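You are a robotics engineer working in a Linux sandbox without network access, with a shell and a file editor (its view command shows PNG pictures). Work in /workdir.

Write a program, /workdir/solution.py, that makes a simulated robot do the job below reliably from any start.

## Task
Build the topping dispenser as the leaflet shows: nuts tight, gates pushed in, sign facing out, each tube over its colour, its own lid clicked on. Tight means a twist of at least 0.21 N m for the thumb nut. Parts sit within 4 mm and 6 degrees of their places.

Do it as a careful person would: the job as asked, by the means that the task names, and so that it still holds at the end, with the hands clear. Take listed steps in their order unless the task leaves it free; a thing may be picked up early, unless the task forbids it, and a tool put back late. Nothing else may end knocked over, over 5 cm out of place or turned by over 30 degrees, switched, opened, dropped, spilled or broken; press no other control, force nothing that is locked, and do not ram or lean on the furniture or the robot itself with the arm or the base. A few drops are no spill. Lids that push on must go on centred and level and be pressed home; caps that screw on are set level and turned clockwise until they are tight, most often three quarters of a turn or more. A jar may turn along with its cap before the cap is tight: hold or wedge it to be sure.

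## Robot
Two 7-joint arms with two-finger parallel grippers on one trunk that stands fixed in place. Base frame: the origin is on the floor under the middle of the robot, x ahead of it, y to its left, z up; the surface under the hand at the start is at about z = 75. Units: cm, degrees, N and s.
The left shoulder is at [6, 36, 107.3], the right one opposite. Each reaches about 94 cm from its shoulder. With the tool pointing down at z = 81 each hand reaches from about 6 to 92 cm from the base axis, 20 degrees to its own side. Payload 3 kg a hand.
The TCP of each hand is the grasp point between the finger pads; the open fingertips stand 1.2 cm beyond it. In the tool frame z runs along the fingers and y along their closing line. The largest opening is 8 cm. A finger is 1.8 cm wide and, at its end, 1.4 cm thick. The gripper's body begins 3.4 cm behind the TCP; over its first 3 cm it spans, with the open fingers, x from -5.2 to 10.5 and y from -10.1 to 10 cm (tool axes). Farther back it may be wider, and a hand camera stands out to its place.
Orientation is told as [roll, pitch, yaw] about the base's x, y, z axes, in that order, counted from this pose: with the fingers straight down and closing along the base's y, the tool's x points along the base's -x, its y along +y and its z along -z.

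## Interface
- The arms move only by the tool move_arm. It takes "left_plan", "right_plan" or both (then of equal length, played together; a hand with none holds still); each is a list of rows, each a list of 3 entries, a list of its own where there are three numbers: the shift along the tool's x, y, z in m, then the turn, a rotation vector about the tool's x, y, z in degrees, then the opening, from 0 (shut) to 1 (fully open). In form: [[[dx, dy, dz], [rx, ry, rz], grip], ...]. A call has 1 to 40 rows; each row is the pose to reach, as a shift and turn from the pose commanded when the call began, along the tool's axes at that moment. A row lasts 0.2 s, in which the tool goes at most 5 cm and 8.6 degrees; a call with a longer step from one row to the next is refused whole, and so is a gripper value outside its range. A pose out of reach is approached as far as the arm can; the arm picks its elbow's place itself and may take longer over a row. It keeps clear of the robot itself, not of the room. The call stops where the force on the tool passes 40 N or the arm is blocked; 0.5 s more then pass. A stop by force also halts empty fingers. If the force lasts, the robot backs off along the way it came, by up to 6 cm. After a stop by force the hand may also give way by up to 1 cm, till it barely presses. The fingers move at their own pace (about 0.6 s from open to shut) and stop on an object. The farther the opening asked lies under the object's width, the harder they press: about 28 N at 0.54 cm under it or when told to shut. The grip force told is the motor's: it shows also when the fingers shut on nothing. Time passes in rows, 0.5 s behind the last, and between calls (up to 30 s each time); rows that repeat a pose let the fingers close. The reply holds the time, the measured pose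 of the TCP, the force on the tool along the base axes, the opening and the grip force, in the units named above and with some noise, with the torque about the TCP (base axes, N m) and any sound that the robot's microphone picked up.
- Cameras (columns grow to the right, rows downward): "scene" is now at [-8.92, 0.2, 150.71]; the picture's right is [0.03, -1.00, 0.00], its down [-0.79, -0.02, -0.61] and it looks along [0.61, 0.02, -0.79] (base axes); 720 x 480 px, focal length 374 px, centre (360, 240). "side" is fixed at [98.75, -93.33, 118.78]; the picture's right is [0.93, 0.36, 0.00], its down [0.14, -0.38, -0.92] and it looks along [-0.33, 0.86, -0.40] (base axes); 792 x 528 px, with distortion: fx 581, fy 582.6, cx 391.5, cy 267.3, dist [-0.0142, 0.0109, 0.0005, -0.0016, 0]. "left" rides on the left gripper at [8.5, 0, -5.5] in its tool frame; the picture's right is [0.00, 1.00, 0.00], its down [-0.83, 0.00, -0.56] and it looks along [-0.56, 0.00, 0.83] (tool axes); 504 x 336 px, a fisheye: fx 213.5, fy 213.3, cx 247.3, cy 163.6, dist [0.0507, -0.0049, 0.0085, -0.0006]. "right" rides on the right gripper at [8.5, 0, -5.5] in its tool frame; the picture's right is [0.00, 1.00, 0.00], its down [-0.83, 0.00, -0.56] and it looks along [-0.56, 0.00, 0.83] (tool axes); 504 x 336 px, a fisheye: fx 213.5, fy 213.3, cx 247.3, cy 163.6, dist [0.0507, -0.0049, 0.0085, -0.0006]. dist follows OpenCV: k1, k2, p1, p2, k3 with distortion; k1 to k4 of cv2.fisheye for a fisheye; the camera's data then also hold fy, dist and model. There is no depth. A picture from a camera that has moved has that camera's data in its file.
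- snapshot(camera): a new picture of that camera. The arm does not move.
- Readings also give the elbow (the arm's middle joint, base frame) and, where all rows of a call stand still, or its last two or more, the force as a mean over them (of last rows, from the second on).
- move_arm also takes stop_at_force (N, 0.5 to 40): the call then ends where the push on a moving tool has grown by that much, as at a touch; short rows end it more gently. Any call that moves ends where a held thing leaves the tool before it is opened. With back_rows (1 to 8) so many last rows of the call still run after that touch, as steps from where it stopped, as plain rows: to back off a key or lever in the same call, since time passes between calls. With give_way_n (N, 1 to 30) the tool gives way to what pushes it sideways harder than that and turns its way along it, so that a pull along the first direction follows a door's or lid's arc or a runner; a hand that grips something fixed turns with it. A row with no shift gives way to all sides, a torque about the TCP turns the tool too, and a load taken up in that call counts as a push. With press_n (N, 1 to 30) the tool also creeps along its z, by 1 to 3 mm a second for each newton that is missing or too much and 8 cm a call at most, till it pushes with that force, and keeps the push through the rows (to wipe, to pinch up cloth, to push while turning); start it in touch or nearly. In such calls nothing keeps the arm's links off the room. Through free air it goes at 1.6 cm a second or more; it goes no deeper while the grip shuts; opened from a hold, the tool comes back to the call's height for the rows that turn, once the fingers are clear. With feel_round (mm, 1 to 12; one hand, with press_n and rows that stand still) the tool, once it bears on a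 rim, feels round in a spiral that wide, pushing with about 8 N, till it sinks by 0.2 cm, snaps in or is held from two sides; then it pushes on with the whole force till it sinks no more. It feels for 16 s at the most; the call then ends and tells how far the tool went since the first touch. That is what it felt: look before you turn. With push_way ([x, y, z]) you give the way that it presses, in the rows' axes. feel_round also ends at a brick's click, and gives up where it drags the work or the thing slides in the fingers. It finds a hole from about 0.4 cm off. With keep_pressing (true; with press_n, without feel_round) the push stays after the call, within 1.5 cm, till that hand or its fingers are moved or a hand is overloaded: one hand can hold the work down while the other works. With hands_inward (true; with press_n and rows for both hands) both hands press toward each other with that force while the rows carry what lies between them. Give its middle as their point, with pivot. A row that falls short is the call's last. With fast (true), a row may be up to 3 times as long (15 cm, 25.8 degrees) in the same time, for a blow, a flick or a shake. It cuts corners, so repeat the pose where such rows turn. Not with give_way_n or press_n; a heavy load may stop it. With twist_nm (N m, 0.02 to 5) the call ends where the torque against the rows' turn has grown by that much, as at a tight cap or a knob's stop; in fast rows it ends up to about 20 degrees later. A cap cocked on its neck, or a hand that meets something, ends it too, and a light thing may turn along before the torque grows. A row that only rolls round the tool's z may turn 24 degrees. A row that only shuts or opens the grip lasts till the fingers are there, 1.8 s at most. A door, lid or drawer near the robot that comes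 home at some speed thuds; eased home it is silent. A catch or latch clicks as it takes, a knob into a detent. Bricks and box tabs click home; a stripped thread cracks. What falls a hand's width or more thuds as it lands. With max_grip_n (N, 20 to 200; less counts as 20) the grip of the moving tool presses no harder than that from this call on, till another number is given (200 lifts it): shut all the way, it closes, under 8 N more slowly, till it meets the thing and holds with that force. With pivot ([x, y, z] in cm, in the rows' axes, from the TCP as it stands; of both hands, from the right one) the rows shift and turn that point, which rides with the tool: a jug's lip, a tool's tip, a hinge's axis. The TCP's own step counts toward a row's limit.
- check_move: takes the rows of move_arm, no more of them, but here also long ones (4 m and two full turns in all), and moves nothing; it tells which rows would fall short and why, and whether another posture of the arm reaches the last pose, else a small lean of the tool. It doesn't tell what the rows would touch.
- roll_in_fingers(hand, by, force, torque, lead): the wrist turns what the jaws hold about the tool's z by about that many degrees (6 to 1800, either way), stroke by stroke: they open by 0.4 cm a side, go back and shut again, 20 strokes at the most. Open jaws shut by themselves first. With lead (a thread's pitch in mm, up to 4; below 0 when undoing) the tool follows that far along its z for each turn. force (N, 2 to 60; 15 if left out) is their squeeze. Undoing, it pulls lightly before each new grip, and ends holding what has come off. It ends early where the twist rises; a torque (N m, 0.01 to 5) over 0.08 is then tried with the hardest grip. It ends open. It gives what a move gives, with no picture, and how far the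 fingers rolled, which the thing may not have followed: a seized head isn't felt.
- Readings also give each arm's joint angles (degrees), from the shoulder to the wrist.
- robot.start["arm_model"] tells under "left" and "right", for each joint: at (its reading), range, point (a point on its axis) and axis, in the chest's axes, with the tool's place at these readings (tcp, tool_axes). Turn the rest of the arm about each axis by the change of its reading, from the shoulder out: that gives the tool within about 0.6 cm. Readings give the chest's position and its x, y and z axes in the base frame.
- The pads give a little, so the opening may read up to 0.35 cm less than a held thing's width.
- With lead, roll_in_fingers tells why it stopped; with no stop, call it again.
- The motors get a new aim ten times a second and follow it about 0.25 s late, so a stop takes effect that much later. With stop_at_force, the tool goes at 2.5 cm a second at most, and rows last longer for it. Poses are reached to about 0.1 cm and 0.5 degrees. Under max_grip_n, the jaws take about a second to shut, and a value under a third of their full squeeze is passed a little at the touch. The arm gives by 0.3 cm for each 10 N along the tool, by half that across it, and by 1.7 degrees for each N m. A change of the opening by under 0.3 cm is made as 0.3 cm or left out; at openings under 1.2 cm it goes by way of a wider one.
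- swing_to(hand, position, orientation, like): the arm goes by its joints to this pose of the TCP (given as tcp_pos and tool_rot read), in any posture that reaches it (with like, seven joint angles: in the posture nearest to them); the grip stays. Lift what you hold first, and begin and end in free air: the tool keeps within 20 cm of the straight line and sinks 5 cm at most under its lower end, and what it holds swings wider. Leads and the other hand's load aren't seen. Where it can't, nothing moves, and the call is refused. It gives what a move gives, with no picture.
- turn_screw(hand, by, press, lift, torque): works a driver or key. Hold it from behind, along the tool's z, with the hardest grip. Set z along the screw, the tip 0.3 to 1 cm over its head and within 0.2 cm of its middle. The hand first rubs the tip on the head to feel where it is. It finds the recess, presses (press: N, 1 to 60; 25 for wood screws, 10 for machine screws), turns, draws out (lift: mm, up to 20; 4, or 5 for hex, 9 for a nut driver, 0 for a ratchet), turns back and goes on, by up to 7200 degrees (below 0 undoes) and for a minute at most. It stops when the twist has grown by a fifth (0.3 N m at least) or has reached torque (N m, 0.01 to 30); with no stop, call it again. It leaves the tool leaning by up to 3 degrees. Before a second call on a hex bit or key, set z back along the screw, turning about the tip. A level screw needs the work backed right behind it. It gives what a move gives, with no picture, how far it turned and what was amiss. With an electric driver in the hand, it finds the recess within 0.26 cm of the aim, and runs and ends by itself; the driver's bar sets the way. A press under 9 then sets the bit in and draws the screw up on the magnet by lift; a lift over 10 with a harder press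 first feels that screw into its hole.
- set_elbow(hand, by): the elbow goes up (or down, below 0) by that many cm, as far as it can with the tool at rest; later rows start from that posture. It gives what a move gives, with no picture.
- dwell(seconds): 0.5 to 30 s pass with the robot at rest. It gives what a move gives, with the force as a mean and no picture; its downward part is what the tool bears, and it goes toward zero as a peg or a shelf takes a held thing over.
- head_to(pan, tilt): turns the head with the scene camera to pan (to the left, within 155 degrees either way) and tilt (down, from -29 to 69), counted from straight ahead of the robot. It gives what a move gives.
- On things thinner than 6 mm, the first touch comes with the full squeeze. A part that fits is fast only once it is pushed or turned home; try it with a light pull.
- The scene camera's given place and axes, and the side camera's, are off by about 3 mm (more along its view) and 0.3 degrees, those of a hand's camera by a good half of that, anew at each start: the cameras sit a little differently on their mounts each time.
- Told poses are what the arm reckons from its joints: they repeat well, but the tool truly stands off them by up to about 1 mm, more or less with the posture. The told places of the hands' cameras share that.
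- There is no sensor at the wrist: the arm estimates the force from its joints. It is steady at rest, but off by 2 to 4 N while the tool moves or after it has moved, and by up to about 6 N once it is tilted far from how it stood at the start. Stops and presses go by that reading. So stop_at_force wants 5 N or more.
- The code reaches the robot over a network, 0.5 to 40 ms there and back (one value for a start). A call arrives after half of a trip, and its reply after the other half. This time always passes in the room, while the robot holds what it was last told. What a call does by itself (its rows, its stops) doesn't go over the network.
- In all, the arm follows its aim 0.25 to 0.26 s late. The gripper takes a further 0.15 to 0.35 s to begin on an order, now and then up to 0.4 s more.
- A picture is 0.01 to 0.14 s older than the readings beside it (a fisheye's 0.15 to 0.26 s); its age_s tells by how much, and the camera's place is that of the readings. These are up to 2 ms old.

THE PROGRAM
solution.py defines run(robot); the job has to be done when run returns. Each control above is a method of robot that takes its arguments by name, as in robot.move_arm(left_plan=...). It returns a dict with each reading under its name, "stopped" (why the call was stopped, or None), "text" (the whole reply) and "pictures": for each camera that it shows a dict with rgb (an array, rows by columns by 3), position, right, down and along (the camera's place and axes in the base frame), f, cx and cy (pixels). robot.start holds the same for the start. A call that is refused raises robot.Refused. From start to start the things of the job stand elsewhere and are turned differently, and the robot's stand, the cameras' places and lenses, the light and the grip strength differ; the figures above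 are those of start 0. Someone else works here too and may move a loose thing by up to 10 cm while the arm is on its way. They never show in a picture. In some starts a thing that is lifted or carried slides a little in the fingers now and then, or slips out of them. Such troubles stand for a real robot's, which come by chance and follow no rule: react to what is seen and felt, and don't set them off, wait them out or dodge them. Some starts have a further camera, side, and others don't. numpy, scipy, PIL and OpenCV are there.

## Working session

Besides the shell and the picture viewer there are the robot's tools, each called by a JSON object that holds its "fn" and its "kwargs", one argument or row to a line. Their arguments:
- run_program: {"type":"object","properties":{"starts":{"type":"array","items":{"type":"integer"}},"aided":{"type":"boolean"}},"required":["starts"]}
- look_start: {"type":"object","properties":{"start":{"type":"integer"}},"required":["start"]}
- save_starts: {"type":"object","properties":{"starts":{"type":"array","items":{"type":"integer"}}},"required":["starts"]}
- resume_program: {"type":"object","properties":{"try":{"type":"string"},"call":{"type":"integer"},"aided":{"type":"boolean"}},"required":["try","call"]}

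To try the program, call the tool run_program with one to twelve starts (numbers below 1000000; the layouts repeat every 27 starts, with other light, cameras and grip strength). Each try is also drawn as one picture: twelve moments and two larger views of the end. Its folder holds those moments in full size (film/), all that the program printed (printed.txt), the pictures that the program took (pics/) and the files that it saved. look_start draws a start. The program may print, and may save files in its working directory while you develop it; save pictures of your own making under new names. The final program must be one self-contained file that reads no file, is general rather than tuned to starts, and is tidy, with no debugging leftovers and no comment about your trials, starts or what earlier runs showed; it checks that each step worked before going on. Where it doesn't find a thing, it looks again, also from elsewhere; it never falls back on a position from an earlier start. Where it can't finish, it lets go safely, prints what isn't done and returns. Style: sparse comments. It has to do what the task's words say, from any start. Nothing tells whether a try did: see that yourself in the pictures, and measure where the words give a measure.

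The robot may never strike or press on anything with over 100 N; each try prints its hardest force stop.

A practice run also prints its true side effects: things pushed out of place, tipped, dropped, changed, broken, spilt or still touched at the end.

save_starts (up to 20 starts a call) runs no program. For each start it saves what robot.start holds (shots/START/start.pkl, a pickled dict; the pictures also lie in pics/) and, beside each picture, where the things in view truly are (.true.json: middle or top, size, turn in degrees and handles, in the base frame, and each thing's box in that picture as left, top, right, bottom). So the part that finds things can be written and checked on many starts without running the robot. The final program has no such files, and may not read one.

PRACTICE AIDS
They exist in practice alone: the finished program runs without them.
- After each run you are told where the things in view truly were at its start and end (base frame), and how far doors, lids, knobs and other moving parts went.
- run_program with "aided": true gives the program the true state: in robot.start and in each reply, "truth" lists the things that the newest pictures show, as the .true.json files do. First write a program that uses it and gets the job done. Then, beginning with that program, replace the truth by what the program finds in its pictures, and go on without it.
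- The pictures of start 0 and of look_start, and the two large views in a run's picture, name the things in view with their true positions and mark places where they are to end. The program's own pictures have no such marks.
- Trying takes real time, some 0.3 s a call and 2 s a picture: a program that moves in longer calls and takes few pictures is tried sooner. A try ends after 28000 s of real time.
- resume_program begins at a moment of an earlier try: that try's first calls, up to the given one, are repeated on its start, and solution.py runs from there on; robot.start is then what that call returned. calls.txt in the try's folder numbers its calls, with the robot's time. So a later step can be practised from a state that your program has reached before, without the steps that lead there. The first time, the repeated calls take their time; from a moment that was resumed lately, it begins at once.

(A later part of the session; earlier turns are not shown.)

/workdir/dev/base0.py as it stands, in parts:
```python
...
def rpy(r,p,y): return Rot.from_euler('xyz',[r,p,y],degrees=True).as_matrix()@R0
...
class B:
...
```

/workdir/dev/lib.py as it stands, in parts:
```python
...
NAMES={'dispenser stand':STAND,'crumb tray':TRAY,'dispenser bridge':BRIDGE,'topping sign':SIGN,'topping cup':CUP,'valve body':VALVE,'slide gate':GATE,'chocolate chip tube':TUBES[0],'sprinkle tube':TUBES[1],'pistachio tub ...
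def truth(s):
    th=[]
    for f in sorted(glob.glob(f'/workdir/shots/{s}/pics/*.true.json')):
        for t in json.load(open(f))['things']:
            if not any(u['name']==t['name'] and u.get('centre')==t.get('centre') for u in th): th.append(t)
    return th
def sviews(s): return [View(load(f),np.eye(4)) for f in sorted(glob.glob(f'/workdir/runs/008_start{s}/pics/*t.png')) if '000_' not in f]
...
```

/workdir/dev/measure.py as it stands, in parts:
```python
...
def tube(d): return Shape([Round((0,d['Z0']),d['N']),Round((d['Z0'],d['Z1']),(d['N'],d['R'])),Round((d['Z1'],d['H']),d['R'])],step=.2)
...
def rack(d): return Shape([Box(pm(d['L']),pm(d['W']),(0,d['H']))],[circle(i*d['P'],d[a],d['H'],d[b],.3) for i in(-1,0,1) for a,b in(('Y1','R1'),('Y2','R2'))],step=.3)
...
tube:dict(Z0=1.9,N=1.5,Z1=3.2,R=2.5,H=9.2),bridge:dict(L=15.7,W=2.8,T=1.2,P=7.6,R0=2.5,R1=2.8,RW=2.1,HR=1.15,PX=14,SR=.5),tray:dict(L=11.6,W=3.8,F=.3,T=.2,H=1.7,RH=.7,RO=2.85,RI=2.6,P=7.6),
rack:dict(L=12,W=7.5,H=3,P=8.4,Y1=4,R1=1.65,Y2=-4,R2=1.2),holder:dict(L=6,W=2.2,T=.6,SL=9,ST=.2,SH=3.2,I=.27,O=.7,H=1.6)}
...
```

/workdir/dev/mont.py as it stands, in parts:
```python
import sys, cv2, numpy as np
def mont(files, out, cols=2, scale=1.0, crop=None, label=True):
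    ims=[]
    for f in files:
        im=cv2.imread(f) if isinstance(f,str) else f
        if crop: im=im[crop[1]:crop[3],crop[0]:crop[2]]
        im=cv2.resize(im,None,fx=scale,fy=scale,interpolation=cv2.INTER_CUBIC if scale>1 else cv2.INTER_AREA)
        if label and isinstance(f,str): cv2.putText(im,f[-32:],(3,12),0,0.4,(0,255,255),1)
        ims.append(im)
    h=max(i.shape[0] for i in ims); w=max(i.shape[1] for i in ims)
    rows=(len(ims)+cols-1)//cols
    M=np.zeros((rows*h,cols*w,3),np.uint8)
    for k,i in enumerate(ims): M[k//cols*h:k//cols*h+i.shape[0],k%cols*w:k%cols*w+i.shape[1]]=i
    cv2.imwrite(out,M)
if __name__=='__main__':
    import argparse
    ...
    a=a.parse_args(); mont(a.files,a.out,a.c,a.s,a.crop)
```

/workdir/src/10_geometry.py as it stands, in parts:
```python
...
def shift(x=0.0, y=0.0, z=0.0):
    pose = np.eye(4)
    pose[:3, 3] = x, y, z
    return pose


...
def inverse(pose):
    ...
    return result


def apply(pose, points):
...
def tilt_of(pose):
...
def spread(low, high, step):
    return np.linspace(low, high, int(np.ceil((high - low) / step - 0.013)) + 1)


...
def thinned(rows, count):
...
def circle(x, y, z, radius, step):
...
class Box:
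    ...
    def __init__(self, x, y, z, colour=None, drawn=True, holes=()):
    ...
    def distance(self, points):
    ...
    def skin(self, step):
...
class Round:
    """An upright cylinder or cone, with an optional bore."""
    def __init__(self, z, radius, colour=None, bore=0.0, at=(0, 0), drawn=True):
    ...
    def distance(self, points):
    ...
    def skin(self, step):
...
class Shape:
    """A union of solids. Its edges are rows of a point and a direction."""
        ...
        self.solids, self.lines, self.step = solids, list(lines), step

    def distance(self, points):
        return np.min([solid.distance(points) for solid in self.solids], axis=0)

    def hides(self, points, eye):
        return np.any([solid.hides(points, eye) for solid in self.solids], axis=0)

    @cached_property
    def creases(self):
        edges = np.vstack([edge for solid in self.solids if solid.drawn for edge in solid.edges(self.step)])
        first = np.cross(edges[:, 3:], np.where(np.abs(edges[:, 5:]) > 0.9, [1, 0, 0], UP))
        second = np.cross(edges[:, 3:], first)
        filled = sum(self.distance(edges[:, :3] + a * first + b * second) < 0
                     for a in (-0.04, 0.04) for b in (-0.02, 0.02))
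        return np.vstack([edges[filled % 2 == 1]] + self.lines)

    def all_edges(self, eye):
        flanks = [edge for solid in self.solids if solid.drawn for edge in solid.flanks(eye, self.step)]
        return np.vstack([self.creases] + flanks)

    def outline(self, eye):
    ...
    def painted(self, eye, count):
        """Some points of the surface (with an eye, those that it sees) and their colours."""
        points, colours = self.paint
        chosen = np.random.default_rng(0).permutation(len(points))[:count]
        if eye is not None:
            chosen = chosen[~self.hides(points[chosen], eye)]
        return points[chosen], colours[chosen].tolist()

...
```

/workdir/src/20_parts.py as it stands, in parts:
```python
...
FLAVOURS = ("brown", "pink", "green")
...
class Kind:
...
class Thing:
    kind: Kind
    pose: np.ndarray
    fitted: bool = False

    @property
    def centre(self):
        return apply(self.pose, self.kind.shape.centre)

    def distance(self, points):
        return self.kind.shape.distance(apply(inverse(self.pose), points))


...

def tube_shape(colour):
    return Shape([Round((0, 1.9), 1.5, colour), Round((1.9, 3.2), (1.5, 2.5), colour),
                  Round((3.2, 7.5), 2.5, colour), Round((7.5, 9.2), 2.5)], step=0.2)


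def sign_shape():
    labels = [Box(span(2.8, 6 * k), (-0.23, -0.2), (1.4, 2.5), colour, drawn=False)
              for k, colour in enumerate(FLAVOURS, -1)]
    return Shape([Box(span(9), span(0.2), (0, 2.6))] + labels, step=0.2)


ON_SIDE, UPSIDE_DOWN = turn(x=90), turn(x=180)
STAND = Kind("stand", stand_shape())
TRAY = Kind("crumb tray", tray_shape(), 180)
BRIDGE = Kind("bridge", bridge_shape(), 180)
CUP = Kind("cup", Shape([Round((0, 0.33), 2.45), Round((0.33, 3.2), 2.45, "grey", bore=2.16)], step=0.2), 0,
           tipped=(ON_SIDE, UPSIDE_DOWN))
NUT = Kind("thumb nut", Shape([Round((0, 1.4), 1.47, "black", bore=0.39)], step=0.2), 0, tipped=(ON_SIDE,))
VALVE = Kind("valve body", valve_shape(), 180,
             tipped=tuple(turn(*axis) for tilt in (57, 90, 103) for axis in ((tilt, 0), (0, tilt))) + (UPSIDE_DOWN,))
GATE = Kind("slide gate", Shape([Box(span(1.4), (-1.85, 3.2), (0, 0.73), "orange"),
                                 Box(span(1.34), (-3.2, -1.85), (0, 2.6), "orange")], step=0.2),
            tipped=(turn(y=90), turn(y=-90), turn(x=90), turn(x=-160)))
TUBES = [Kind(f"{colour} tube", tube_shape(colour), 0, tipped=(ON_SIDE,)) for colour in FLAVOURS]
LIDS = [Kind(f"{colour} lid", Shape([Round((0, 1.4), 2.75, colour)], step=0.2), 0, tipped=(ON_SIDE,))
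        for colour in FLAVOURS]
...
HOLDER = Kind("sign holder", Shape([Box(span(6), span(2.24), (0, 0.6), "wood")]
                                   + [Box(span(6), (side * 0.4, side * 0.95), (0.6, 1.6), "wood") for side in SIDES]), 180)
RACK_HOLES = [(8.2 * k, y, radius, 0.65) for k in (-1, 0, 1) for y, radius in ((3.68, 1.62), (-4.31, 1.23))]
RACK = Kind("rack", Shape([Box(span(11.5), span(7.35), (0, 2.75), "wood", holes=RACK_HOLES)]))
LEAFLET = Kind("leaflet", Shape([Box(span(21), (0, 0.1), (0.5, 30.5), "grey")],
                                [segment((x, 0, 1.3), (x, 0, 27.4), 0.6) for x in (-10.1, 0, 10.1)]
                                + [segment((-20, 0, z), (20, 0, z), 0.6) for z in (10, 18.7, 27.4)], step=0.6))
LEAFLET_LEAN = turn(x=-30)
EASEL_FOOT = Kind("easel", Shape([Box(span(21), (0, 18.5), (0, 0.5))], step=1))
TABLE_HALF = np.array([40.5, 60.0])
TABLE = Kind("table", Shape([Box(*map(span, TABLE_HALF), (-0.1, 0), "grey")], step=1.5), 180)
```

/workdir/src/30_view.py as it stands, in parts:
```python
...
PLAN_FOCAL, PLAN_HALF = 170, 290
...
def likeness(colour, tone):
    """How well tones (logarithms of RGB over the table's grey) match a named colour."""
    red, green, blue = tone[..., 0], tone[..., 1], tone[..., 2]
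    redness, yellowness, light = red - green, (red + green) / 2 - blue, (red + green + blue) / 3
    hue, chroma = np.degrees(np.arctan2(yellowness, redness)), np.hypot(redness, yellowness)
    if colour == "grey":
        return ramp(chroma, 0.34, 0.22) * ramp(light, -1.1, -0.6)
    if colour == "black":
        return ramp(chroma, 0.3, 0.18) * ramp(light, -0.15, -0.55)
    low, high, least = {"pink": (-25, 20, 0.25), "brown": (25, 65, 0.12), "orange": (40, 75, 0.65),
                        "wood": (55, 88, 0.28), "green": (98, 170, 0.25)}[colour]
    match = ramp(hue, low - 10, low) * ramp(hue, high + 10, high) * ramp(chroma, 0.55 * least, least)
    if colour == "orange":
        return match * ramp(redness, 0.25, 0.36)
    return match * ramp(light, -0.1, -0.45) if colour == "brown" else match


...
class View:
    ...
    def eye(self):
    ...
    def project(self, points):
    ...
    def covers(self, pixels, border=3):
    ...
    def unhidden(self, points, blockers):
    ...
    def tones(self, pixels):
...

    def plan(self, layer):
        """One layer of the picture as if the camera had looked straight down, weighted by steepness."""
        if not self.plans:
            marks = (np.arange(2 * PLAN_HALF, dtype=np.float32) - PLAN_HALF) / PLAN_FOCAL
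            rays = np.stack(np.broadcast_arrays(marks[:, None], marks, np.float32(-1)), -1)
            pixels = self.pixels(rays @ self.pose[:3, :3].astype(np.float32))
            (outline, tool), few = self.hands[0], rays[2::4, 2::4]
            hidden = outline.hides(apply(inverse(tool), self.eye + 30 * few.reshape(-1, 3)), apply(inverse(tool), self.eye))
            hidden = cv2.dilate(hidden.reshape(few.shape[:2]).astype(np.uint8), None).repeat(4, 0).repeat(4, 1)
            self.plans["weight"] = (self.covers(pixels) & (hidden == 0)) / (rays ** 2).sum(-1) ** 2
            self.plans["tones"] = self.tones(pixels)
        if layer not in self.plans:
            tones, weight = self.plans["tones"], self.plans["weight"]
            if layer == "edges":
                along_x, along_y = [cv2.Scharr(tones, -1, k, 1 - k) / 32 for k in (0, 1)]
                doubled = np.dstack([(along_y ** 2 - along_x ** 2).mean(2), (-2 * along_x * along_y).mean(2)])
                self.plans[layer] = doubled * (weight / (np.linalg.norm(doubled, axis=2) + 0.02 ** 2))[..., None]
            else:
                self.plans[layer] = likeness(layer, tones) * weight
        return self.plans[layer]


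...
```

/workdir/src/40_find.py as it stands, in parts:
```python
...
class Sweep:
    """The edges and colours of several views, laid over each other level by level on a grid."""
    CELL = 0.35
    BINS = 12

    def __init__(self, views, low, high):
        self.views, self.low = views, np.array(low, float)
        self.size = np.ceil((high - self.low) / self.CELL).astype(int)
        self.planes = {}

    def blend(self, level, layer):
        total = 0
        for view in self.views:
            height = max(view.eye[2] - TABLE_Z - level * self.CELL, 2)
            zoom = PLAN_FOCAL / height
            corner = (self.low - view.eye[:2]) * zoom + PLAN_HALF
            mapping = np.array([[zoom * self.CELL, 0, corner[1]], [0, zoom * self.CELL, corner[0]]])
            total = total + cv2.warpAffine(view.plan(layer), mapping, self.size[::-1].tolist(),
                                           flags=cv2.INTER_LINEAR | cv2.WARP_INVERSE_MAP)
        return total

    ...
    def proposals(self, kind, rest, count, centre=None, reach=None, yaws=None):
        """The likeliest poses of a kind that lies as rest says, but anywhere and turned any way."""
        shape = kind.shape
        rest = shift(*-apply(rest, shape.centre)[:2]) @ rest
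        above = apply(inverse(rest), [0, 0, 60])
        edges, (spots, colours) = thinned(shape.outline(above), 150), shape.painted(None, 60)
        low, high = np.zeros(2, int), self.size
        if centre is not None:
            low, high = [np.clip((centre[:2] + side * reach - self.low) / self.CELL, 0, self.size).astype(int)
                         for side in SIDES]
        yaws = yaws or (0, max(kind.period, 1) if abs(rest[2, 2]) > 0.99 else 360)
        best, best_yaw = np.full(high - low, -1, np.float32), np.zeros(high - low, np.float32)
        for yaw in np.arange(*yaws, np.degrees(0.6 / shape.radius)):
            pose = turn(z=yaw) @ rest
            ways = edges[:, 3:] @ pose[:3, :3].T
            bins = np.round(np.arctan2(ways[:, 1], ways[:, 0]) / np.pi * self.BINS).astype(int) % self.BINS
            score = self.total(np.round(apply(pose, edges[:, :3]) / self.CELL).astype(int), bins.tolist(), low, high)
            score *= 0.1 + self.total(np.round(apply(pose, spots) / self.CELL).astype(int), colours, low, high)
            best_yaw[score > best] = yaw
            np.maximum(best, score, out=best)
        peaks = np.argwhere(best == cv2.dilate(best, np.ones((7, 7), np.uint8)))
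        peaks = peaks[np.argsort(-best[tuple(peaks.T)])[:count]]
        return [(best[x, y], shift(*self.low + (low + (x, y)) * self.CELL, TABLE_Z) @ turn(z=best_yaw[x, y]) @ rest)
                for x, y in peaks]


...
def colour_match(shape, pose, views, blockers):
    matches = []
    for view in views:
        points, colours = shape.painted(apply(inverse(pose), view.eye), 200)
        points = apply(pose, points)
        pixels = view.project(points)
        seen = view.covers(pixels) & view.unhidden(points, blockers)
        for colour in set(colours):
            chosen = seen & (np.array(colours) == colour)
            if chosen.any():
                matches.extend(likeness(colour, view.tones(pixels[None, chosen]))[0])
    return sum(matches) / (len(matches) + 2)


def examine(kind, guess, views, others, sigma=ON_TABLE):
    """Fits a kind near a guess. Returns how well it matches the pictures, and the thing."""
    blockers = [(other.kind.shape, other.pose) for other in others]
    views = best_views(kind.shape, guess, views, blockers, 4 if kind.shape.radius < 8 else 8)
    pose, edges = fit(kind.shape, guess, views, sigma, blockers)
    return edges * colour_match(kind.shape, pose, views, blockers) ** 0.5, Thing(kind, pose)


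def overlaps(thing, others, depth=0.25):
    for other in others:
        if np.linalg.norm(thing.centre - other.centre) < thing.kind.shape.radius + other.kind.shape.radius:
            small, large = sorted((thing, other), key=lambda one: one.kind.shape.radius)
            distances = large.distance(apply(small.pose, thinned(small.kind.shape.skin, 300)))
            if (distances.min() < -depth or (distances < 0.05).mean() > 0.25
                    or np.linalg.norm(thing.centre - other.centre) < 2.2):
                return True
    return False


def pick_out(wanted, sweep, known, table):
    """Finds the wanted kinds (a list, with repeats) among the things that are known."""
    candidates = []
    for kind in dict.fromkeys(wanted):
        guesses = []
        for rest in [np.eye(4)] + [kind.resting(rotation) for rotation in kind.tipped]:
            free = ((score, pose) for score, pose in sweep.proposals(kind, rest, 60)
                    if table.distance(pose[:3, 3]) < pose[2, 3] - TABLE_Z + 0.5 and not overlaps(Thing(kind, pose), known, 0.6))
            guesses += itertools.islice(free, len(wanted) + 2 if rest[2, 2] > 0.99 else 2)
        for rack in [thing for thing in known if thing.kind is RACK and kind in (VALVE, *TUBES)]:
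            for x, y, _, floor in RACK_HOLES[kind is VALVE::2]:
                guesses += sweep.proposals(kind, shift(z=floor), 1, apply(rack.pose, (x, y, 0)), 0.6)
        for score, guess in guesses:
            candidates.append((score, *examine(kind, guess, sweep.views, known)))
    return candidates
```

View /workdir/view/a.png

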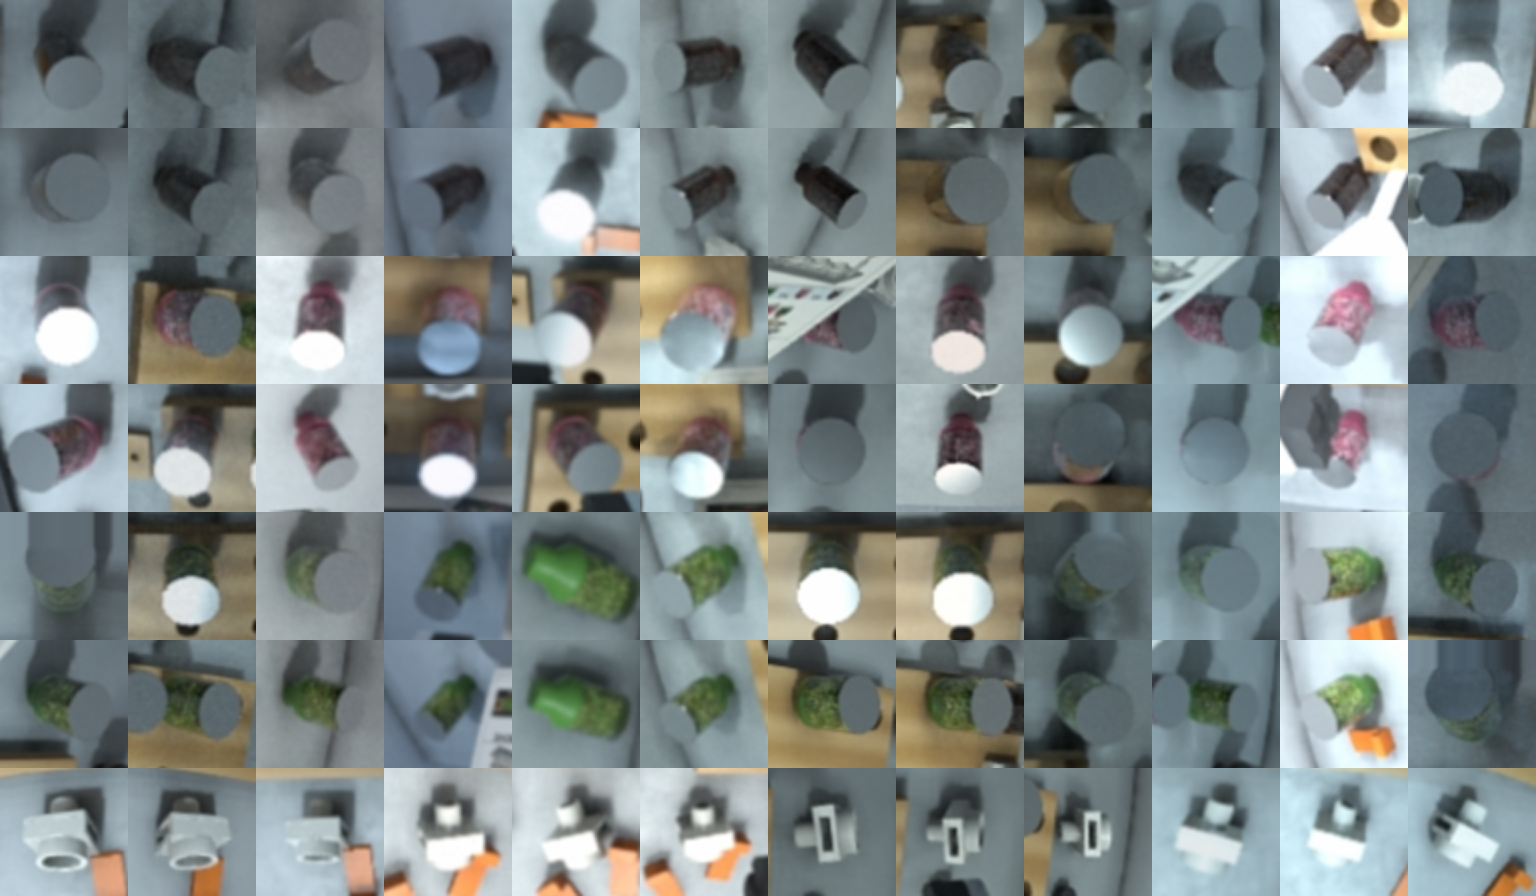

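```bash
cd /workdir && python - <<'EOF'
s=open('/workdir/src/20_parts.py').read()
a=s.index('def tube_shape'); b=s.index('def sign_shape')
s=s[:a]+s[b:]
s=s.replace('''TUBES = [Kind(f"{colour} tube", tube_shape(colour), 0, tipped=(ON_SIDE,)) for colour in FLAVOURS]''','''TUBE = Kind("tube", Shape([Round((0, 1.9), 1.5, "filled"), Round((1.9, 3.2), (1.5, 2.5), "filled"),
                           Round((3.2, 7.5), 2.5, "filled"), Round((7.5, 9.2), 2.5)], step=0.2), 0, tipped=(ON_SIDE,))''')
s=s.replace('''    fitted: bool = False
''','''    score: float = 1.0
    flavour: str = None
    fitted: bool = False
''').replace("(57, 90, 103)","(56, 90, 103)")
open('/workdir/src/20_parts.py','w').write(s)

s=open('/workdir/src/30_view.py').read()
s=s.replace('''    low, high, least = {''','''    if colour == "filled":
        return np.max([likeness(name, tone) for name in ("black", "pink", "green")], axis=0)
    low, high, least = {''')
s=s.replace('''    def plan(self''','''    def plan_mask(self, things):
        mask = np.ones((2 * PLAN_HALF, 2 * PLAN_HALF), np.uint8)
        for thing in things:
            for corners in thing.kind.shape.hulls:
                rays = apply(thing.pose, corners) - self.eye
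                pixels = rays[:, 1::-1] / np.maximum(-rays[:, 2:], 1) * PLAN_FOCAL + PLAN_HALF
                cv2.fillConvexPoly(mask, cv2.convexHull(np.round(pixels).astype(np.int32)), 0)
        return cv2.erode(mask, None, iterations=2)

    def plan(self''')
open('/workdir/src/30_view.py','w').write(s)

s=open('/workdir/src/10_geometry.py').read()
s=s.replace('''    @cached_property
    def paint(''','''    @cached_property
    def hulls(self):
        return [solid.skin(5) for solid in self.solids]

    @cached_property
    def paint(''')
s=s.replace("int(np.ceil((high - low) / step - 0.013)) + 1)","max(int(np.ceil((high - low) / step - 0.013)), 1) + 1)")
open('/workdir/src/10_geometry.py','w').write(s)

s=open('/workdir/src/40_find.py').read()
s=s.replace('''    def __init__(self, views, low, high):
''','''    def __init__(self, views, low, high, masked=()):
''').replace('''        self.planes = {}

    def blend(self, level, layer):
        total = 0
        for view in self.views:
''','''        self.masks = [view.plan_mask(masked) for view in views]
        self.layers, self.planes = {}, {}

    def blend(self, level, layer):
        if layer not in self.layers:
            self.layers[layer] = [cv2.copyTo(view.plan(layer), mask) for view, mask in zip(self.views, self.masks)]
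        total = 0
        for view, picture in zip(self.views, self.layers[layer]):
''').replace("cv2.warpAffine(view.plan(layer), mapping","cv2.warpAffine(picture, mapping")
s=s.replace('''        above = apply(inverse(rest), [0, 0, 60])
        edges, (spots, colours) = thinned(shape.outline(above), 150), shape.painted(None, 60)
''','''        edges, (spots, colours) = shape.outline(apply(inverse(rest), [0, 0, 60])), shape.painted(None, 60)
        edges = thinned(edges[apply(rest, edges[:, :3])[:, 2] < self.TOP], 150)
        spots, colours = [part[apply(rest, spots)[:, 2] < self.TOP] for part in (spots, colours)]
''').replace("    BINS = 12\n","    BINS = 12\n    TOP = 13\n").replace("np.array(colours) == colour","colours == colour")
s=s.replace('''    """Fits a kind near a guess. Returns how well it matches the pictures, and the thing."""''','''    """Fits a kind near a guess. The thing's score tells how well it matches the pictures."""''')
s=s.replace("return edges * colour_match(kind.shape, pose, views, blockers) ** 0.5, Thing(kind, pose)","return Thing(kind, pose, edges * colour_match(kind.shape, pose, views, blockers) ** 0.5)")
a=s.index('def overlaps')
s=s[:a]+'''def overlaps(thing, others, depth=0.25):
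    for other in others:
        offset = np.linalg.norm(thing.centre - other.centre)
        if offset < thing.kind.shape.radius + other.kind.shape.radius:
            for first, second in ((thing, other), (other, thing)):
                distances = first.distance(apply(second.pose, thinned(second.kind.shape.skin, 400)))
                if offset < 2.2 or distances.min() < -depth or (distances < 0).mean() > 0.5 * depth:
                    return True
    return False


def candidates(kind, rests, sweep, known, table, count):
    found = []
    for rest in rests:
        free = (pose for _, pose in sweep.proposals(kind, rest, 60)
                if on_table(table, pose[:3, 3]) and not overlaps(Thing(kind, pose), known, 0.6))
        found += [examine(kind, pose, sweep.views, known) for pose in itertools.islice(free, count)]
    return found


def in_rack(rack, sweep, known):
    found = []
    for kind, (x, y, _, floor) in zip((TUBE, VALVE) * 3, RACK_HOLES):
        for _, pose in sweep.proposals(kind, shift(z=floor), 1, apply(rack.pose, (x, y, 0)), 0.6):
            found.append(examine(kind, pose, sweep.views, known))
    return found


def on_table(table, points, border=0.0):
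    return (np.abs(apply(inverse(table.pose), points)[..., :2]) < TABLE_HALF - border).all()


def accept(found, wanted, known, least):
    """Moves the best of the found things that don't run into each other from wanted to known."""
    for thing in sorted(found, key=lambda thing: -thing.score):
        if thing.score >= least and thing.kind in wanted and not overlaps(thing, known):
            wanted.remove(thing.kind)
            known.append(thing)


def pinkness(tube, views, others):
    """Ranks a tube's filling from green (low) to pink (high). The wall is clear only where seen face on."""
    blockers = [(other.kind.shape, other.pose) for other in others if other is not tube]
    wall = np.vstack([circle(0, 0, z, 2.5, 0.5)[:, :3] for z in (3.6, 4.6, 5.6, 6.6)])
    points, normals = apply(tube.pose, wall), wall * [0.4, 0.4, 0] @ tube.pose[:3, :3].T
    values, weights = [], []
    for view in views:
        way, pixels = view.eye - points, view.project(points)
        facing = np.maximum((way * normals).sum(1) / np.linalg.norm(way, axis=1), 0)
        weights.append(facing ** 4 * (view.covers(pixels) & view.unhidden(points, blockers)) + 1e-9)
        values.append(view.tones(pixels[None])[0] @ [0.75, -1.25, 0.5])
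    return np.average(values, weights=weights)
'''
open('/workdir/src/40_find.py','w').write(s)
EOF
sed -i 's/return points\[chosen\], colours\[chosen\].tolist()/return points[chosen], colours[chosen]/' src/10_geometry.py
sed -i 's/TUBES\[.\]/TUBE/g' dev/lib.py
cat > dev/d1.py <<'EOF'
exec(open('dev/lib.py').read())
cv2.setNumThreads(1)
for s in map(int,sys.argv[1:]):
    t0=time.time()
    vs=sviews(s); R=((15,-90),(115,90)); sw=Sweep(vs,*R); T=truth(s)
    def d(t):
        c=t.centre; hit=[u for u in T if NAMES[u['name']] is t.kind and np.hypot(*(c[:2]-u['centre'][:2]))<1.2]
        e=f"{hit[0]['name'][:2]}{pinkness(t,vs,known):+.2f}" if hit and t.kind is TUBE else ''
        return f"{t.kind.name[:2]}{100*t.score:.0f}"+('*'+e if hit else '' if t.kind in (*LIDS,RACK,HOLDER,NUT) and t.score>.45 else f"({c[0]:.0f},{c[1]:.0f})")+('T%d'%tilt_of(t.pose) if tilt_of(t.pose)>1 else '')
    P=sw.proposals(TABLE,np.eye(4),3,yaws=(-15,15)); table=Thing(TABLE,P[0][1]); o=[f'--- {s}',str(table.pose[:2,3]),'%.2f %.2f'%(P[0][0],P[1][0])]
    C=sorted(candidates(LEAFLET,[LEAFLET_LEAN],sw,[],table,8),key=lambda t:-t.score); o+=map(d,C[:2])
    known=[C[0],Thing(EASEL_FOOT,C[0].pose@inverse(LEAFLET_LEAN))]
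    sw=Sweep(vs,*R,known)
    def stage(C,wanted,least):
        n=len(known); accept(C,wanted,known,least); o.append('|'); o.extend(map(d,known[n:])); o.extend('-'+d(t) for t in [t for t in sorted(C,key=lambda t:-t.score) if not overlaps(t,known)][:2] if t.score>.2)
    for k in (STAND,RACK,BRIDGE,HOLDER,TRAY): stage(candidates(k,[np.eye(4)],sw,known,table,2),[k],.2)
    C=in_rack(known[3],sw,known); sw=Sweep(vs,*R,known)
    wanted=LIDS+[TUBE,GATE,CUP,VALVE]*3+[NUT]*2
    for k in dict.fromkeys(wanted): C+=candidates(k,[np.eye(4)],sw,known,table,3*wanted.count(k))
    stage(C,wanted,.42)
    if wanted:
        sw=Sweep(vs,*R,known); C=[c for c in C if c.pose[2,3]>75.4]
        for k in dict.fromkeys(wanted): C+=candidates(k,[np.eye(4),*map(k.resting,k.tipped)],sw,known,table,2+wanted.count(k))
        stage(C,wanted,.2)
    print(*o,'%.0fs'%(time.time()-t0))
EOF
export OMP_NUM_THREADS=1; python dev/d1.py 0 1 2 4 5 9 > /tmp/a.txt & python dev/d1.py 12 14 18 21 23 26; wait; cat /tmp/a.txt
```

```text
--- 12 [61.55  7.65] 0.43 0.40 le56(36,13)T29 le50(36,24)T29 | st50* | ra48 | br57* | si36(56,-21) | cr59* | th72 gr70 pi65 va63* sl59* cu58* cu56* br56 tu55*ch+0.08 sl55* cu54* va54* th53 sl52* tu50*sp+0.30 -tu41*pi-0.30 -cu41(32,42) | va60*T56 tu41*pi-0.30 -tu40(22,11)T90 -tu34(22,7)T90 19s
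--- 14 [60.85  8.35] 0.42 0.41 le58(35,14)T29 le40(35,34)T29 | st62* | ra39(55,40) | br57* | si44(60,-24) -si22(67,56) | cr68* | th70 gr67 pi65 cu64* br63 cu63* va62* sl62* sl62* th60 cu59* va58* sl57* tu54*sp+0.30 -va35(82,37) -th33(45,49) | va36(23,44)T103 tu28(19,-40)T90 tu24(25,34)T90 -va33(25,39)T56 -va33(82,37) 17s
--- 18 [61.55  8.  ] 0.46 0.39 le61(36,13)T29 le49(35,23)T29 | st61* | ra50 | br62* | si46 | cr68* | pi77 gr70 br69 cu67* cu67* cu66* th66 sl62* va61* sl60* va56* sl55* va54* tu51*pi-0.27 tu50*sp+0.34 th50 -tu36*ch+0.07 -th35(73,27) | tu36*ch+0.07 -tu30(17,46)T90 -tu28(39,41) 15s
--- 21 [61.55  7.65] 0.46 0.40 le51(36,8)T29 le47(36,19)T29 | st50* | ra53 | br56* | si40(65,-27) | cr57* | pi68 th65 gr65 br57 tu57*ch+0.07 cu56* va55* va54* cu51* tu51*sp+0.28 cu50* sl49* tu49*pi-0.29 sl47* th46 sl46* -cu40(33,41) -va35(33,41) | va55*T90 -va42(23,29)T180 -va32(25,29)T90 17s
--- 23 [ 62.6 -23.5] 0.48 0.40 le45(90,-25)T29 le37(90,-36)T29 | st59* | ra49 | br55* | si43(68,7) | cr62* | th70 gr69 cu63* th62 pi62 tu61*pi-0.33 br57 sl57* tu57*ch+0.08 sl56* va56* va56* tu55*sp+0.30 cu53* va51* cu48* sl46* -th47 -tu27(103,12) 16s
--- 26 [61.9 -1.8] 0.47 0.39 le57(35,2)T29 le41(35,13)T29 | st53* | ra50 | br54* | si40(66,-33) | cr62* | pi73 th69 gr67 sl63* br63 cu63* th59 sl58* va58* sl57* va56* va56* cu56* cu55* tu46*pi-0.30 -tu39*sp+0.24 -tu38*ch+0.06 | tu39*sp+0.24 tu38*ch+0.06 -tu25(19,-20)T90 -tu20(22,22) 16s
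--- 0 [61.55 -1.8 ] 0.49 0.45 le63(37,4)T29 le47(36,14)T29 | st59* | ra63 | br63* | si41(59,-32) | cr62* | pi73 gr72 th70 cu66* br66 cu63* va60* cu60* va57* sl51* th51 tu50*pi-0.32 tu50*ch+0.08 sl45* sl43* -tu39*sp+0.29 -th37(84,27) | va57*T56 tu39*sp+0.29 -va31(23,31)T103 -va29(23,-12)T103 20s
--- 1 [66.8   7.65] 0.51 0.42 le55(40,20)T29 le46(40,31)T29 | st56* | ra44(59,39) | br58* | si41(62,-19) | cr60* | gr72 pi70 cu64* br64 va59* va58* va58* sl58* cu57* tu55*ch+0.05 th54 cu53* th51 sl50* sl50* -tu39*pi-0.14 -cu37(60,64) | tu39*pi-0.25 tu36*sp+0.31 15s
--- 2 [66.45  3.1 ] 0.48 0.45 le54(41,14)T29 le44(41,25)T29 | st48* | ra53 | br56* | si28(73,-29) | cr60* | th67 pi66 gr63 sl60* va59* va58* cu55* cu52* br51 cu50* th50 tu50*ch+0.07 tu48*sp+0.29 tu44*pi-0.29 -cu40(73,24) -th38(71,36) | va56*T90 sl34* sl26* -va31(83,36) -va30(24,-32)T90 21s
--- 4 [ 67.85 -18.25] 0.47 0.37 le57(95,-30)T29 le44(20,-1)T29 | st55* | ra47 | br62* | si44(69,10) | cr59* | pi75 gr71 th70 sl60* sl59* sl59* cu58* va58* tu57*pi-0.31 cu56* va56* cu56* va56* th55 br53 tu51*ch+0.07 tu43*sp+0.32 -tu25(108,22) -tu24(85,-47) 15s
--- 5 [61.55  3.1 ] 0.40 0.39 le57(35,9)T29 le44(35,19)T29 | st50* | ra52 | br54* | si44(61,-29) | cr58* | pi76 gr68 cu66* br66 va62* cu61* cu56* th56 va55* th55 va53* sl53* sl47* tu44*ch+0.07 -sl39* -gr37(63,59) | tu63*pi-0.36T90 sl40* tu31*sp+0.34 19s
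--- 9 [ 62.6 -23.5] 0.44 0.35 le58(89,-27)T29 le45(90,-38)T29 | st58* | ra55 | br58* | si41(65,7) | cr62* | gr73 pi71 cu64* cu63* cu61* va61* va61* tu61*pi-0.34 sl60* tu60*ch+0.09 br60 sl60* sl60* va56* th56 th51 tu43*sp+0.30 -th36(63,-75) -va33(63,-71) 14s
```

```bash
cd /workdir
cat dev/base0.py > solution.py; cat >> solution.py <<'EOF'
def run(robot):
    b=B(robot); b.show=lambda *a:None; f=open('log.txt','w')
    def go(p,r=(0,0,0),h='left'):
        l=b.go(h,p,rpy(*r),step=3.5)
        print(h,list(p),list(r),l[h+'_tcp_pos'],l[h+'_tool_rot'],l[h+'_joint angles'],l[h+'_elbow'],l['stopped'],[x for x in l['text'].split('\n') if not x.startswith(('left_','right_','chest','head','clock'))],file=f,flush=True)
    go((45,-38,110),h='right'); go((50,30,105))
    go((34,20,100)); go((34,20,80)); go((34,20,80),(0,0,60)); go((34,20,80),(0,0,-90)); go((34,20,100),(0,0,-90)); go((60,10,105))
    go((27,28,100)); go((27,28,80)); go((27,28,80),(0,0,-90)); go((27,28,100),(0,0,-90)); go((60,10,105))
    go((32,45,100),(15,0,0)); go((32,45,82),(15,0,0)); go((32,45,100),(15,0,0)); go((60,10,105))
    go((32,45,100),(-15,0,90)); go((32,45,82),(-15,0,90)); go((32,45,100),(-15,0,90)); go((60,10,105))
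    go((32,45,100),(-15,0,0)); go((32,45,82),(-15,0,0)); go((32,45,100),(-15,0,0)); go((60,10,105))
    go((32,30,100),(0,-25,0)); go((32,30,82),(0,-25,0)); go((32,30,100),(0,-25,0)); go((60,10,105))
    go((32,30,100),(0,25,0)); go((32,30,82),(0,25,0)); go((32,30,100),(0,25,0)); go((60,10,105))
    go((32,30,100),(40,0,0)); go((32,30,86),(40,0,0)); go((32,30,100),(40,0,0)); go((60,10,105))
    go((60,10,105),(0,0,-100));go((60,10,105),(0,0,-180)); go((65,10,97),(0,-23,-180)); go((50,-10,97),(0,-23,-180));go((60,10,105),(0,0,-100));go((60,10,105))
EOF
```

```text
(no output)
```

{"fn": "run_program", "kwargs": {
  "starts": [23]
}}

```text
start 23: the program ran to its end; ended at 92 s after 43 calls; force stops 0; side effects: none; picture: runs/009_start23/film.png
truly, at the start (base frame, cm): dispenser stand middle [62.5, -24.2, 80.9], turned -89.0 degrees; crumb tray middle [47.9, 14.5, 75.8], turned 99.0 degrees; dispenser bridge middle [75.4, -21.9, 75.8], turned -84.0 degrees; topping sign middle [68.0, 6.9, 76.9], turned -97.0 degrees; topping cup middle [47.9, -14.6, 76.6], turned -81.0 degrees; valve body middle [59.8, -46.6, 77.7], turned -38.0 degrees; slide gate middle [41.3, -39.0, 76.3], turned 91.0 degrees; chocolate chip tube middle [80.5, -67.8, 79.6], turned 41.0 degrees; topping cup middle [86.9, 2.1, 76.6], turned -171.0 degrees; valve body middle [68.1, -54.2, 78.3], turned -90.0 degrees; slide gate middle [58.0, -72.1, 76.3], turned -173.0 degrees; sprinkle tube middle [86.2, -54.1, 79.6], turned 38.0 degrees; topping cup middle [71.9, 27.7, 76.6], turned -2.0 degrees; valve body middle [69.6, -69.9, 77.7], turned -51.0 degrees; slide gate middle [55.8, -61.3, 76.3], turned 125.0 degrees; pistachio tube middle [51.2, -70.9, 79.6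], turned 165.0 degrees
truly, at the end (base frame, cm): dispenser stand middle [62.5, -24.2, 80.9], turned -89.0 degrees; crumb tray middle [47.9, 14.5, 75.8], turned 99.0 degrees; dispenser bridge middle [75.4, -21.9, 75.8], turned -84.0 degrees; topping sign middle [68.0, 6.9, 76.9], turned -97.0 degrees; topping cup middle [47.9, -14.6, 76.6], turned -81.0 degrees; valve body middle [59.8, -46.6, 77.7], turned -38.0 degrees; slide gate middle [41.3, -39.0, 76.3], turned 91.0 degrees; chocolate chip tube middle [80.5, -67.8, 79.6], turned 41.0 degrees; topping cup middle [86.9, 2.1, 76.6], turned -171.0 degrees; valve body middle [68.1, -54.2, 78.3], turned -90.0 degrees; slide gate middle [58.0, -72.1, 76.3], turned -173.0 degrees; sprinkle tube middle [86.2, -54.1, 79.6], turned 38.0 degrees; topping cup middle [71.9, 27.7, 76.6], turned -2.0 degrees; valve body middle [69.6, -69.9, 77.7], turned -51.0 degrees; slide gate middle [55.8, -61.3, 76.3], turned 125.0 degrees; pistachio tube middle [51.2, -70.9, 79.6], turned 165.0 degrees
```

```bash
cd /workdir && cat runs/009_start23/log.txt | tr -d ',' | cut -c5-260
```

```text
t [45 -38 110] [0 0 0] [44.98 -37.99 109.98] [0.2 0.0 0.0] [2.0 -29.3 -4.5 143.4 -2.2 65.8 -1.1] [-2.3 -36.92 138.9] None ["right joints allow a turn about the tool's z of: [180.0 -260.0]"]
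 [50 30 105] [0 0 0] [49.97 30.01 105.0] [-0.1 -0.1 0.0] [10.6 -16.5 -2.7 139.9 -0.8 56.4 8.3] [5.01 36.59 139.91] None ["left joints allow a turn about the tool's z of: [260.0 -120.0]"]
 [34 20 100] [0 0 0] [33.98 20.05 100.02] [0.1 -0.3 0.0] [20.6 -36.8 9.9 164.0 7.2 52.5 24.2] [-6.1 39.09 137.49] None ["left joints allow a turn about the tool's z of: [290.0 -140.0]"]
 [34 20 80] [0 0 0] [33.87 19.9 80.05] [0.2 0.2 -0.1] [16.5 5.3 11.0 168.4 -8.9 6.8 36.1] [16.11 31.39 138.0] None ["left joints allow a turn about the tool's z of: [290.0 -140.0]"]
 [34 20 80] [0 0 60] [34.0 20.05 79.97] [0.1 0.3 60.3] [28.0 5.3 1.8 168.5 1.2 6.3 89.0] [15.69 30.5 137.99] None ["left joints allow a turn about the tool's z of: [350.0 -80.0]"]
 [34 20 80] [0 0 -90] [34.05 20.02 79.97] [0.0 0.2 -90.5] [-1.2 6.4 24.5 167.6 -22.9 7.3 -44.6] [16.99 32.79 137.9] None ["left joints allow a turn about the tool's z of: [200.0 -230.0]"]
 [34 20 100] [0 0 -90] [33.86 20.07 100.02] [0.0 -0.1 -89.8] [4.8 -40.0 26.6 163.4 20.6 55.2 -76.1] [-8.9 33.52 136.21] None ["left joints allow a turn about the tool's z of: [200.0 -230.0]"]
 [60 10 105] [0 0 0] [60.1 10.09 105.06] [-0.1 0.1 0.2] [-18.2 14.2 47.1 108.6 -11.6 62.2 33.7] [20.38 34.4 136.6] None ["left joints allow a turn about the tool's z of: [270.0 -90.0]"]
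 [27 28 100] [0 0 0] [26.92 27.99 99.81] [-0.1 -0.4 -0.2] [-24.7 -85.4 48.2 174.0 48.1 89.1 -20.4] [-19.7 17.51 115.28] None ["left joints allow a turn about the tool's z of: [190.0 -140.0]"]
 [27 28 80] [0 0 0] [27.16 27.87 97.78] [-0.1 -0.2 -0.2] [-34.6 -98.9 59.6 173.8 60.8 101.9 -29.3] [-16.21 12.11 106.5] None ['left hand out of reach approached as far as the arm can: row 1 (row 1: joint 2 4 at its end (1 is at the shoulder); short by 1.2 
 [27 28 80] [0 0 -90] [27.31 27.9 97.11] [0.0 0.4 -4.0] [-35.1 -98.5 61.5 173.8 62.3 101.8 -33.5] [-15.89 11.81 106.51] None ['left hand out of reach approached as far as the arm can: row 1 (row 1: joint 2 4 at its end (1 is at the shoulder); short by 0.9 
 [27 28 100] [0 0 -90] [27.02 27.98 100.05] [0.0 0.1 -90.1] [-23.7 -83.4 46.9 173.6 46.4 87.7 -109.1] [-19.72 18.09 116.59] None ["left joints allow a turn about the tool's z of: [100.0 -70.0]"]
 [60 10 105] [0 0 0] [60.07 10.24 104.97] [-0.1 0.3 0.5] [-87.0 -66.4 81.8 103.7 65.2 92.2 -12.3] [12.71 7.1 121.0] None ["left joints allow a turn about the tool's z of: [220.0 -130.0]"]
 [32 45 100] [15 0 0] [32.12 45.07 99.92] [14.8 -0.4 -0.3] [-64.3 -82.2 60.2 169.8 51.2 75.0 -54.4] [-0.9 5.21 115.69] None ["left joints allow a turn about the tool's z of: [240.0 -180.0]"]
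 [32 45 82] [15 0 0] [31.97 45.1 81.95] [15.4 0.2 0.1] [-72.2 -74.2 106.1 170.8 95.0 58.5 -59.3] [4.0 4.0 113.71] None ["left joints allow a turn about the tool's z of: [150.0 -170.0]"]
 [32 45 100] [15 0 0] [31.96 45.01 100.04] [14.6 -0.2 -0.2] [-65.6 -84.6 60.7 169.5 52.3 77.5 -55.7] [-0.29 4.71 114.31] None ["left joints allow a turn about the tool's z of: [240.0 -180.0]"]
 [60 10 105] [0 0 0] [60.21 9.95 104.73] [0.4 0.5 0.2] [-87.7 -68.9 80.9 102.9 66.9 94.0 -12.8] [12.99 6.69 119.9] None ["left joints allow a turn about the tool's z of: [220.0 -130.0]"]
 [32 45 100] [-15 0 90] [32.02 45.12 99.84] [-15.6 0.0 89.9] [-79.6 -98.9 57.6 173.9 73.8 97.5 18.1] [7.12 3.4 106.79] None ["left joints allow a turn about the tool's z of: [220.0 -100.0]"]
 [32 45 82] [-15 0 90] [32.18 45.14 99.53] [-15.1 -0.1 89.9] [-79.6 -98.5 58.7 173.7 74.2 97.2 18.2] [7.19 3.4 106.89] None ['left hand out of reach approached as far as the arm can: row 1 (row 1: joint 2 4 at its end (1 is at the shoulder); short by 2.7 c
 [32 45 100] [-15 0 90] [31.97 45.02 100.02] [-15.1 0.3 89.9] [-79.2 -97.4 56.8 173.5 72.4 96.7 18.5] [6.8 3.4 107.7] None ["left joints allow a turn about the tool's z of: [220.0 -100.0]"]
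 [60 10 105] [0 0 0] [60.09 10.07 104.95] [0.3 0.2 0.0] [-86.2 -62.3 84.2 103.9 61.4 88.7 -11.2] [12.3 7.92 122.7] None ["left joints allow a turn about the tool's z of: [220.0 -130.0]"]
 [32 45 100] [-15 0 0] [31.82 44.85 99.72] [-15.5 -0.5 0.2] [-75.2 -59.0 46.1 163.8 48.4 84.6 -64.3] [5.59 11.11 128.5] None ["left joints allow a turn about the tool's z of: [230.0 -200.0]"]
 [32 45 82] [-15 0 0] [31.95 45.07 82.0] [-14.8 0.1 -0.2] [-97.9 -29.3 88.0 167.2 72.4 46.6 -77.8] [16.31 21.99 135.0] None ["left joints allow a turn about the tool's z of: [140.0 -200.0]"]
 [32 45 100] [-15 0 0] [32.1 45.0 100.01] [-14.9 0.2 0.1] [-74.9 -58.3 46.1 163.0 47.3 84.0 -63.4] [5.51 11.41 128.79] None ["left joints allow a turn about the tool's z of: [230.0 -200.0]"]
 [60 10 105] [0 0 0] [60.01 9.98 104.97] [0.2 0.3 0.1] [-86.0 -61.3 84.7 103.9 60.6 88.1 -10.6] [12.3 8.11 123.09] None ["left joints allow a turn about the tool's z of: [220.0 -130.0]"]
 [32 30 100] [0 -25 0] [35.41 27.75 100.48] [-0.2 -22.4 0.0] [-35.9 -98.7 65.0 173.8 77.5 81.9 -30.0] [-15.29 11.31 106.0] None ['left hand out of reach approached as far as the arm can: row 9 (row 9: joint 2 4 at its end (1 is at the shoulder); short by 0
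 [32 30 82] [0 -25 0] [35.45 27.72 100.26] [-0.2 -22.3 0.0] [-35.9 -98.4 65.6 173.9 77.9 81.7 -30.1] [-15.29 11.31 106.0] None ['left hand out of reach approached as far as the arm can: row 1 (row 1: joint 2 4 at its end (1 is at the shoulder); short by 3.
 [32 30 100] [0 -25 0] [35.45 27.72 100.27] [-0.2 -22.3 0.0] [-35.9 -98.4 65.6 173.9 77.9 81.7 -30.1] [-15.29 11.31 106.0] None ['left hand out of reach approached as far as the arm can: row 1 (row 1: joint 2 4 at its end (1 is at the shoulder); short by 2
 [60 10 105] [0 0 0] [60.0 10.1 104.97] [0.1 0.4 0.2] [-86.2 -62.2 84.2 103.9 61.5 88.9 -11.0] [12.4 7.99 122.79] None ["left joints allow a turn about the tool's z of: [220.0 -130.0]"]
 [32 30 100] [0 25 0] [32.09 30.01 99.77] [-0.4 24.8 -0.5] [-59.3 -65.3 63.1 152.3 41.6 100.3 -34.9] [-1.5 8.9 123.92] None ["left joints allow a turn about the tool's z of: [210.0 -170.0]"]
 [32 30 82] [0 25 0] [32.02 30.1 81.99] [0.2 25.1 0.2] [-71.1 -60.0 97.2 156.9 65.9 78.7 -37.8] [4.68 6.98 122.19] None ["left joints allow a turn about the tool's z of: [260.0 -160.0]"]
 [32 30 100] [0 25 0] [31.92 29.99 100.05] [0.2 24.7 0.2] [-58.5 -65.2 62.4 152.4 41.0 100.3 -33.7] [-1.89 9.09 124.0] None ["left joints allow a turn about the tool's z of: [210.0 -170.0]"]
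 [60 10 105] [0 0 0] [60.08 9.95 105.0] [0.2 0.6 0.0] [-86.4 -61.5 84.7 103.5 60.7 88.6 -10.7] [12.48 8.1 123.1] None ["left joints allow a turn about the tool's z of: [220.0 -130.0]"]
 [32 30 100] [40 0 0] [32.01 30.06 99.63] [39.6 -0.8 -0.3] [-32.4 -83.6 74.2 162.9 34.6 77.9 -11.2] [-16.0 12.61 113.1] None ["left joints allow a turn about the tool's z of: [250.0 -140.0]"]
 [32 30 86] [40 0 0] [31.88 30.0 85.95] [40.2 0.3 0.2] [-37.5 -75.2 101.5 163.9 54.5 63.7 -4.4] [-13.69 10.69 113.78] None ["left joints allow a turn about the tool's z of: [260.0 -130.0]"]
 [32 30 100] [40 0 0] [32.03 29.99 100.08] [39.8 0.2 0.1] [-33.2 -83.0 73.5 162.0 33.3 78.7 -11.4] [-15.7 12.41 113.5] None ["left joints allow a turn about the tool's z of: [250.0 -140.0]"]
 [60 10 105] [0 0 0] [60.08 10.06 105.04] [0.1 0.1 0.1] [-85.2 -51.9 89.7 105.0 52.7 81.1 -7.2] [12.08 10.5 126.8] None ["left joints allow a turn about the tool's z of: [220.0 -130.0]"]
 [60 10 105] [0 0 -100] [59.93 9.93 104.96] [0.2 -0.1 -100.2] [-86.5 -34.3 100.5 107.3 36.2 69.7 -98.2] [12.92 16.5 132.6] None ["left joints allow a turn about the tool's z of: [120.0 -230.0]"]
 [60 10 105] [0 0 -180] [60.02 10.03 105.01] [-0.2 0.0 -179.9] [-94.6 -21.7 113.8 108.2 21.9 64.5 -168.9] [14.7 21.8 135.41] None ["left joints allow a turn about the tool's z of: [40.0 -310.0]"]
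 [65 10 97] [0 -23 -180] [64.98 10.03 97.01] [0.0 -22.8 179.9] [-125.9 -46.7 131.4 76.7 36.6 94.7 -176.3] [26.7 18.0 124.99] None ["left joints allow a turn about the tool's z of: [40.0 -300.0]"]
 [50 -10 97] [0 -23 -180] [50.01 -10.04 97.03] [-0.3 -23.1 -179.9] [-104.0 -40.8 133.9 84.9 40.0 88.7 -157.0] [17.8 13.19 127.51] None ["left joints allow a turn about the tool's z of: [60.0 -280.0]"]
 [60 10 105] [0 0 -100] [59.98 10.09 104.87] [0.0 -0.5 -99.7] [-87.1 -33.2 101.3 107.5 35.6 69.3 -97.5] [13.09 17.01 132.89] None ["left joints allow a turn about the tool's z of: [120.0 -230.0]"]
 [60 10 105] [0 0 0] [60.06 9.87 105.01] [0.1 0.0 0.1] [-85.0 -50.3 90.7 105.1 51.3 79.8 -6.2] [12.11 11.01 127.4] None ["left joints allow a turn about the tool's z of: [220.0 -130.0]"]
```

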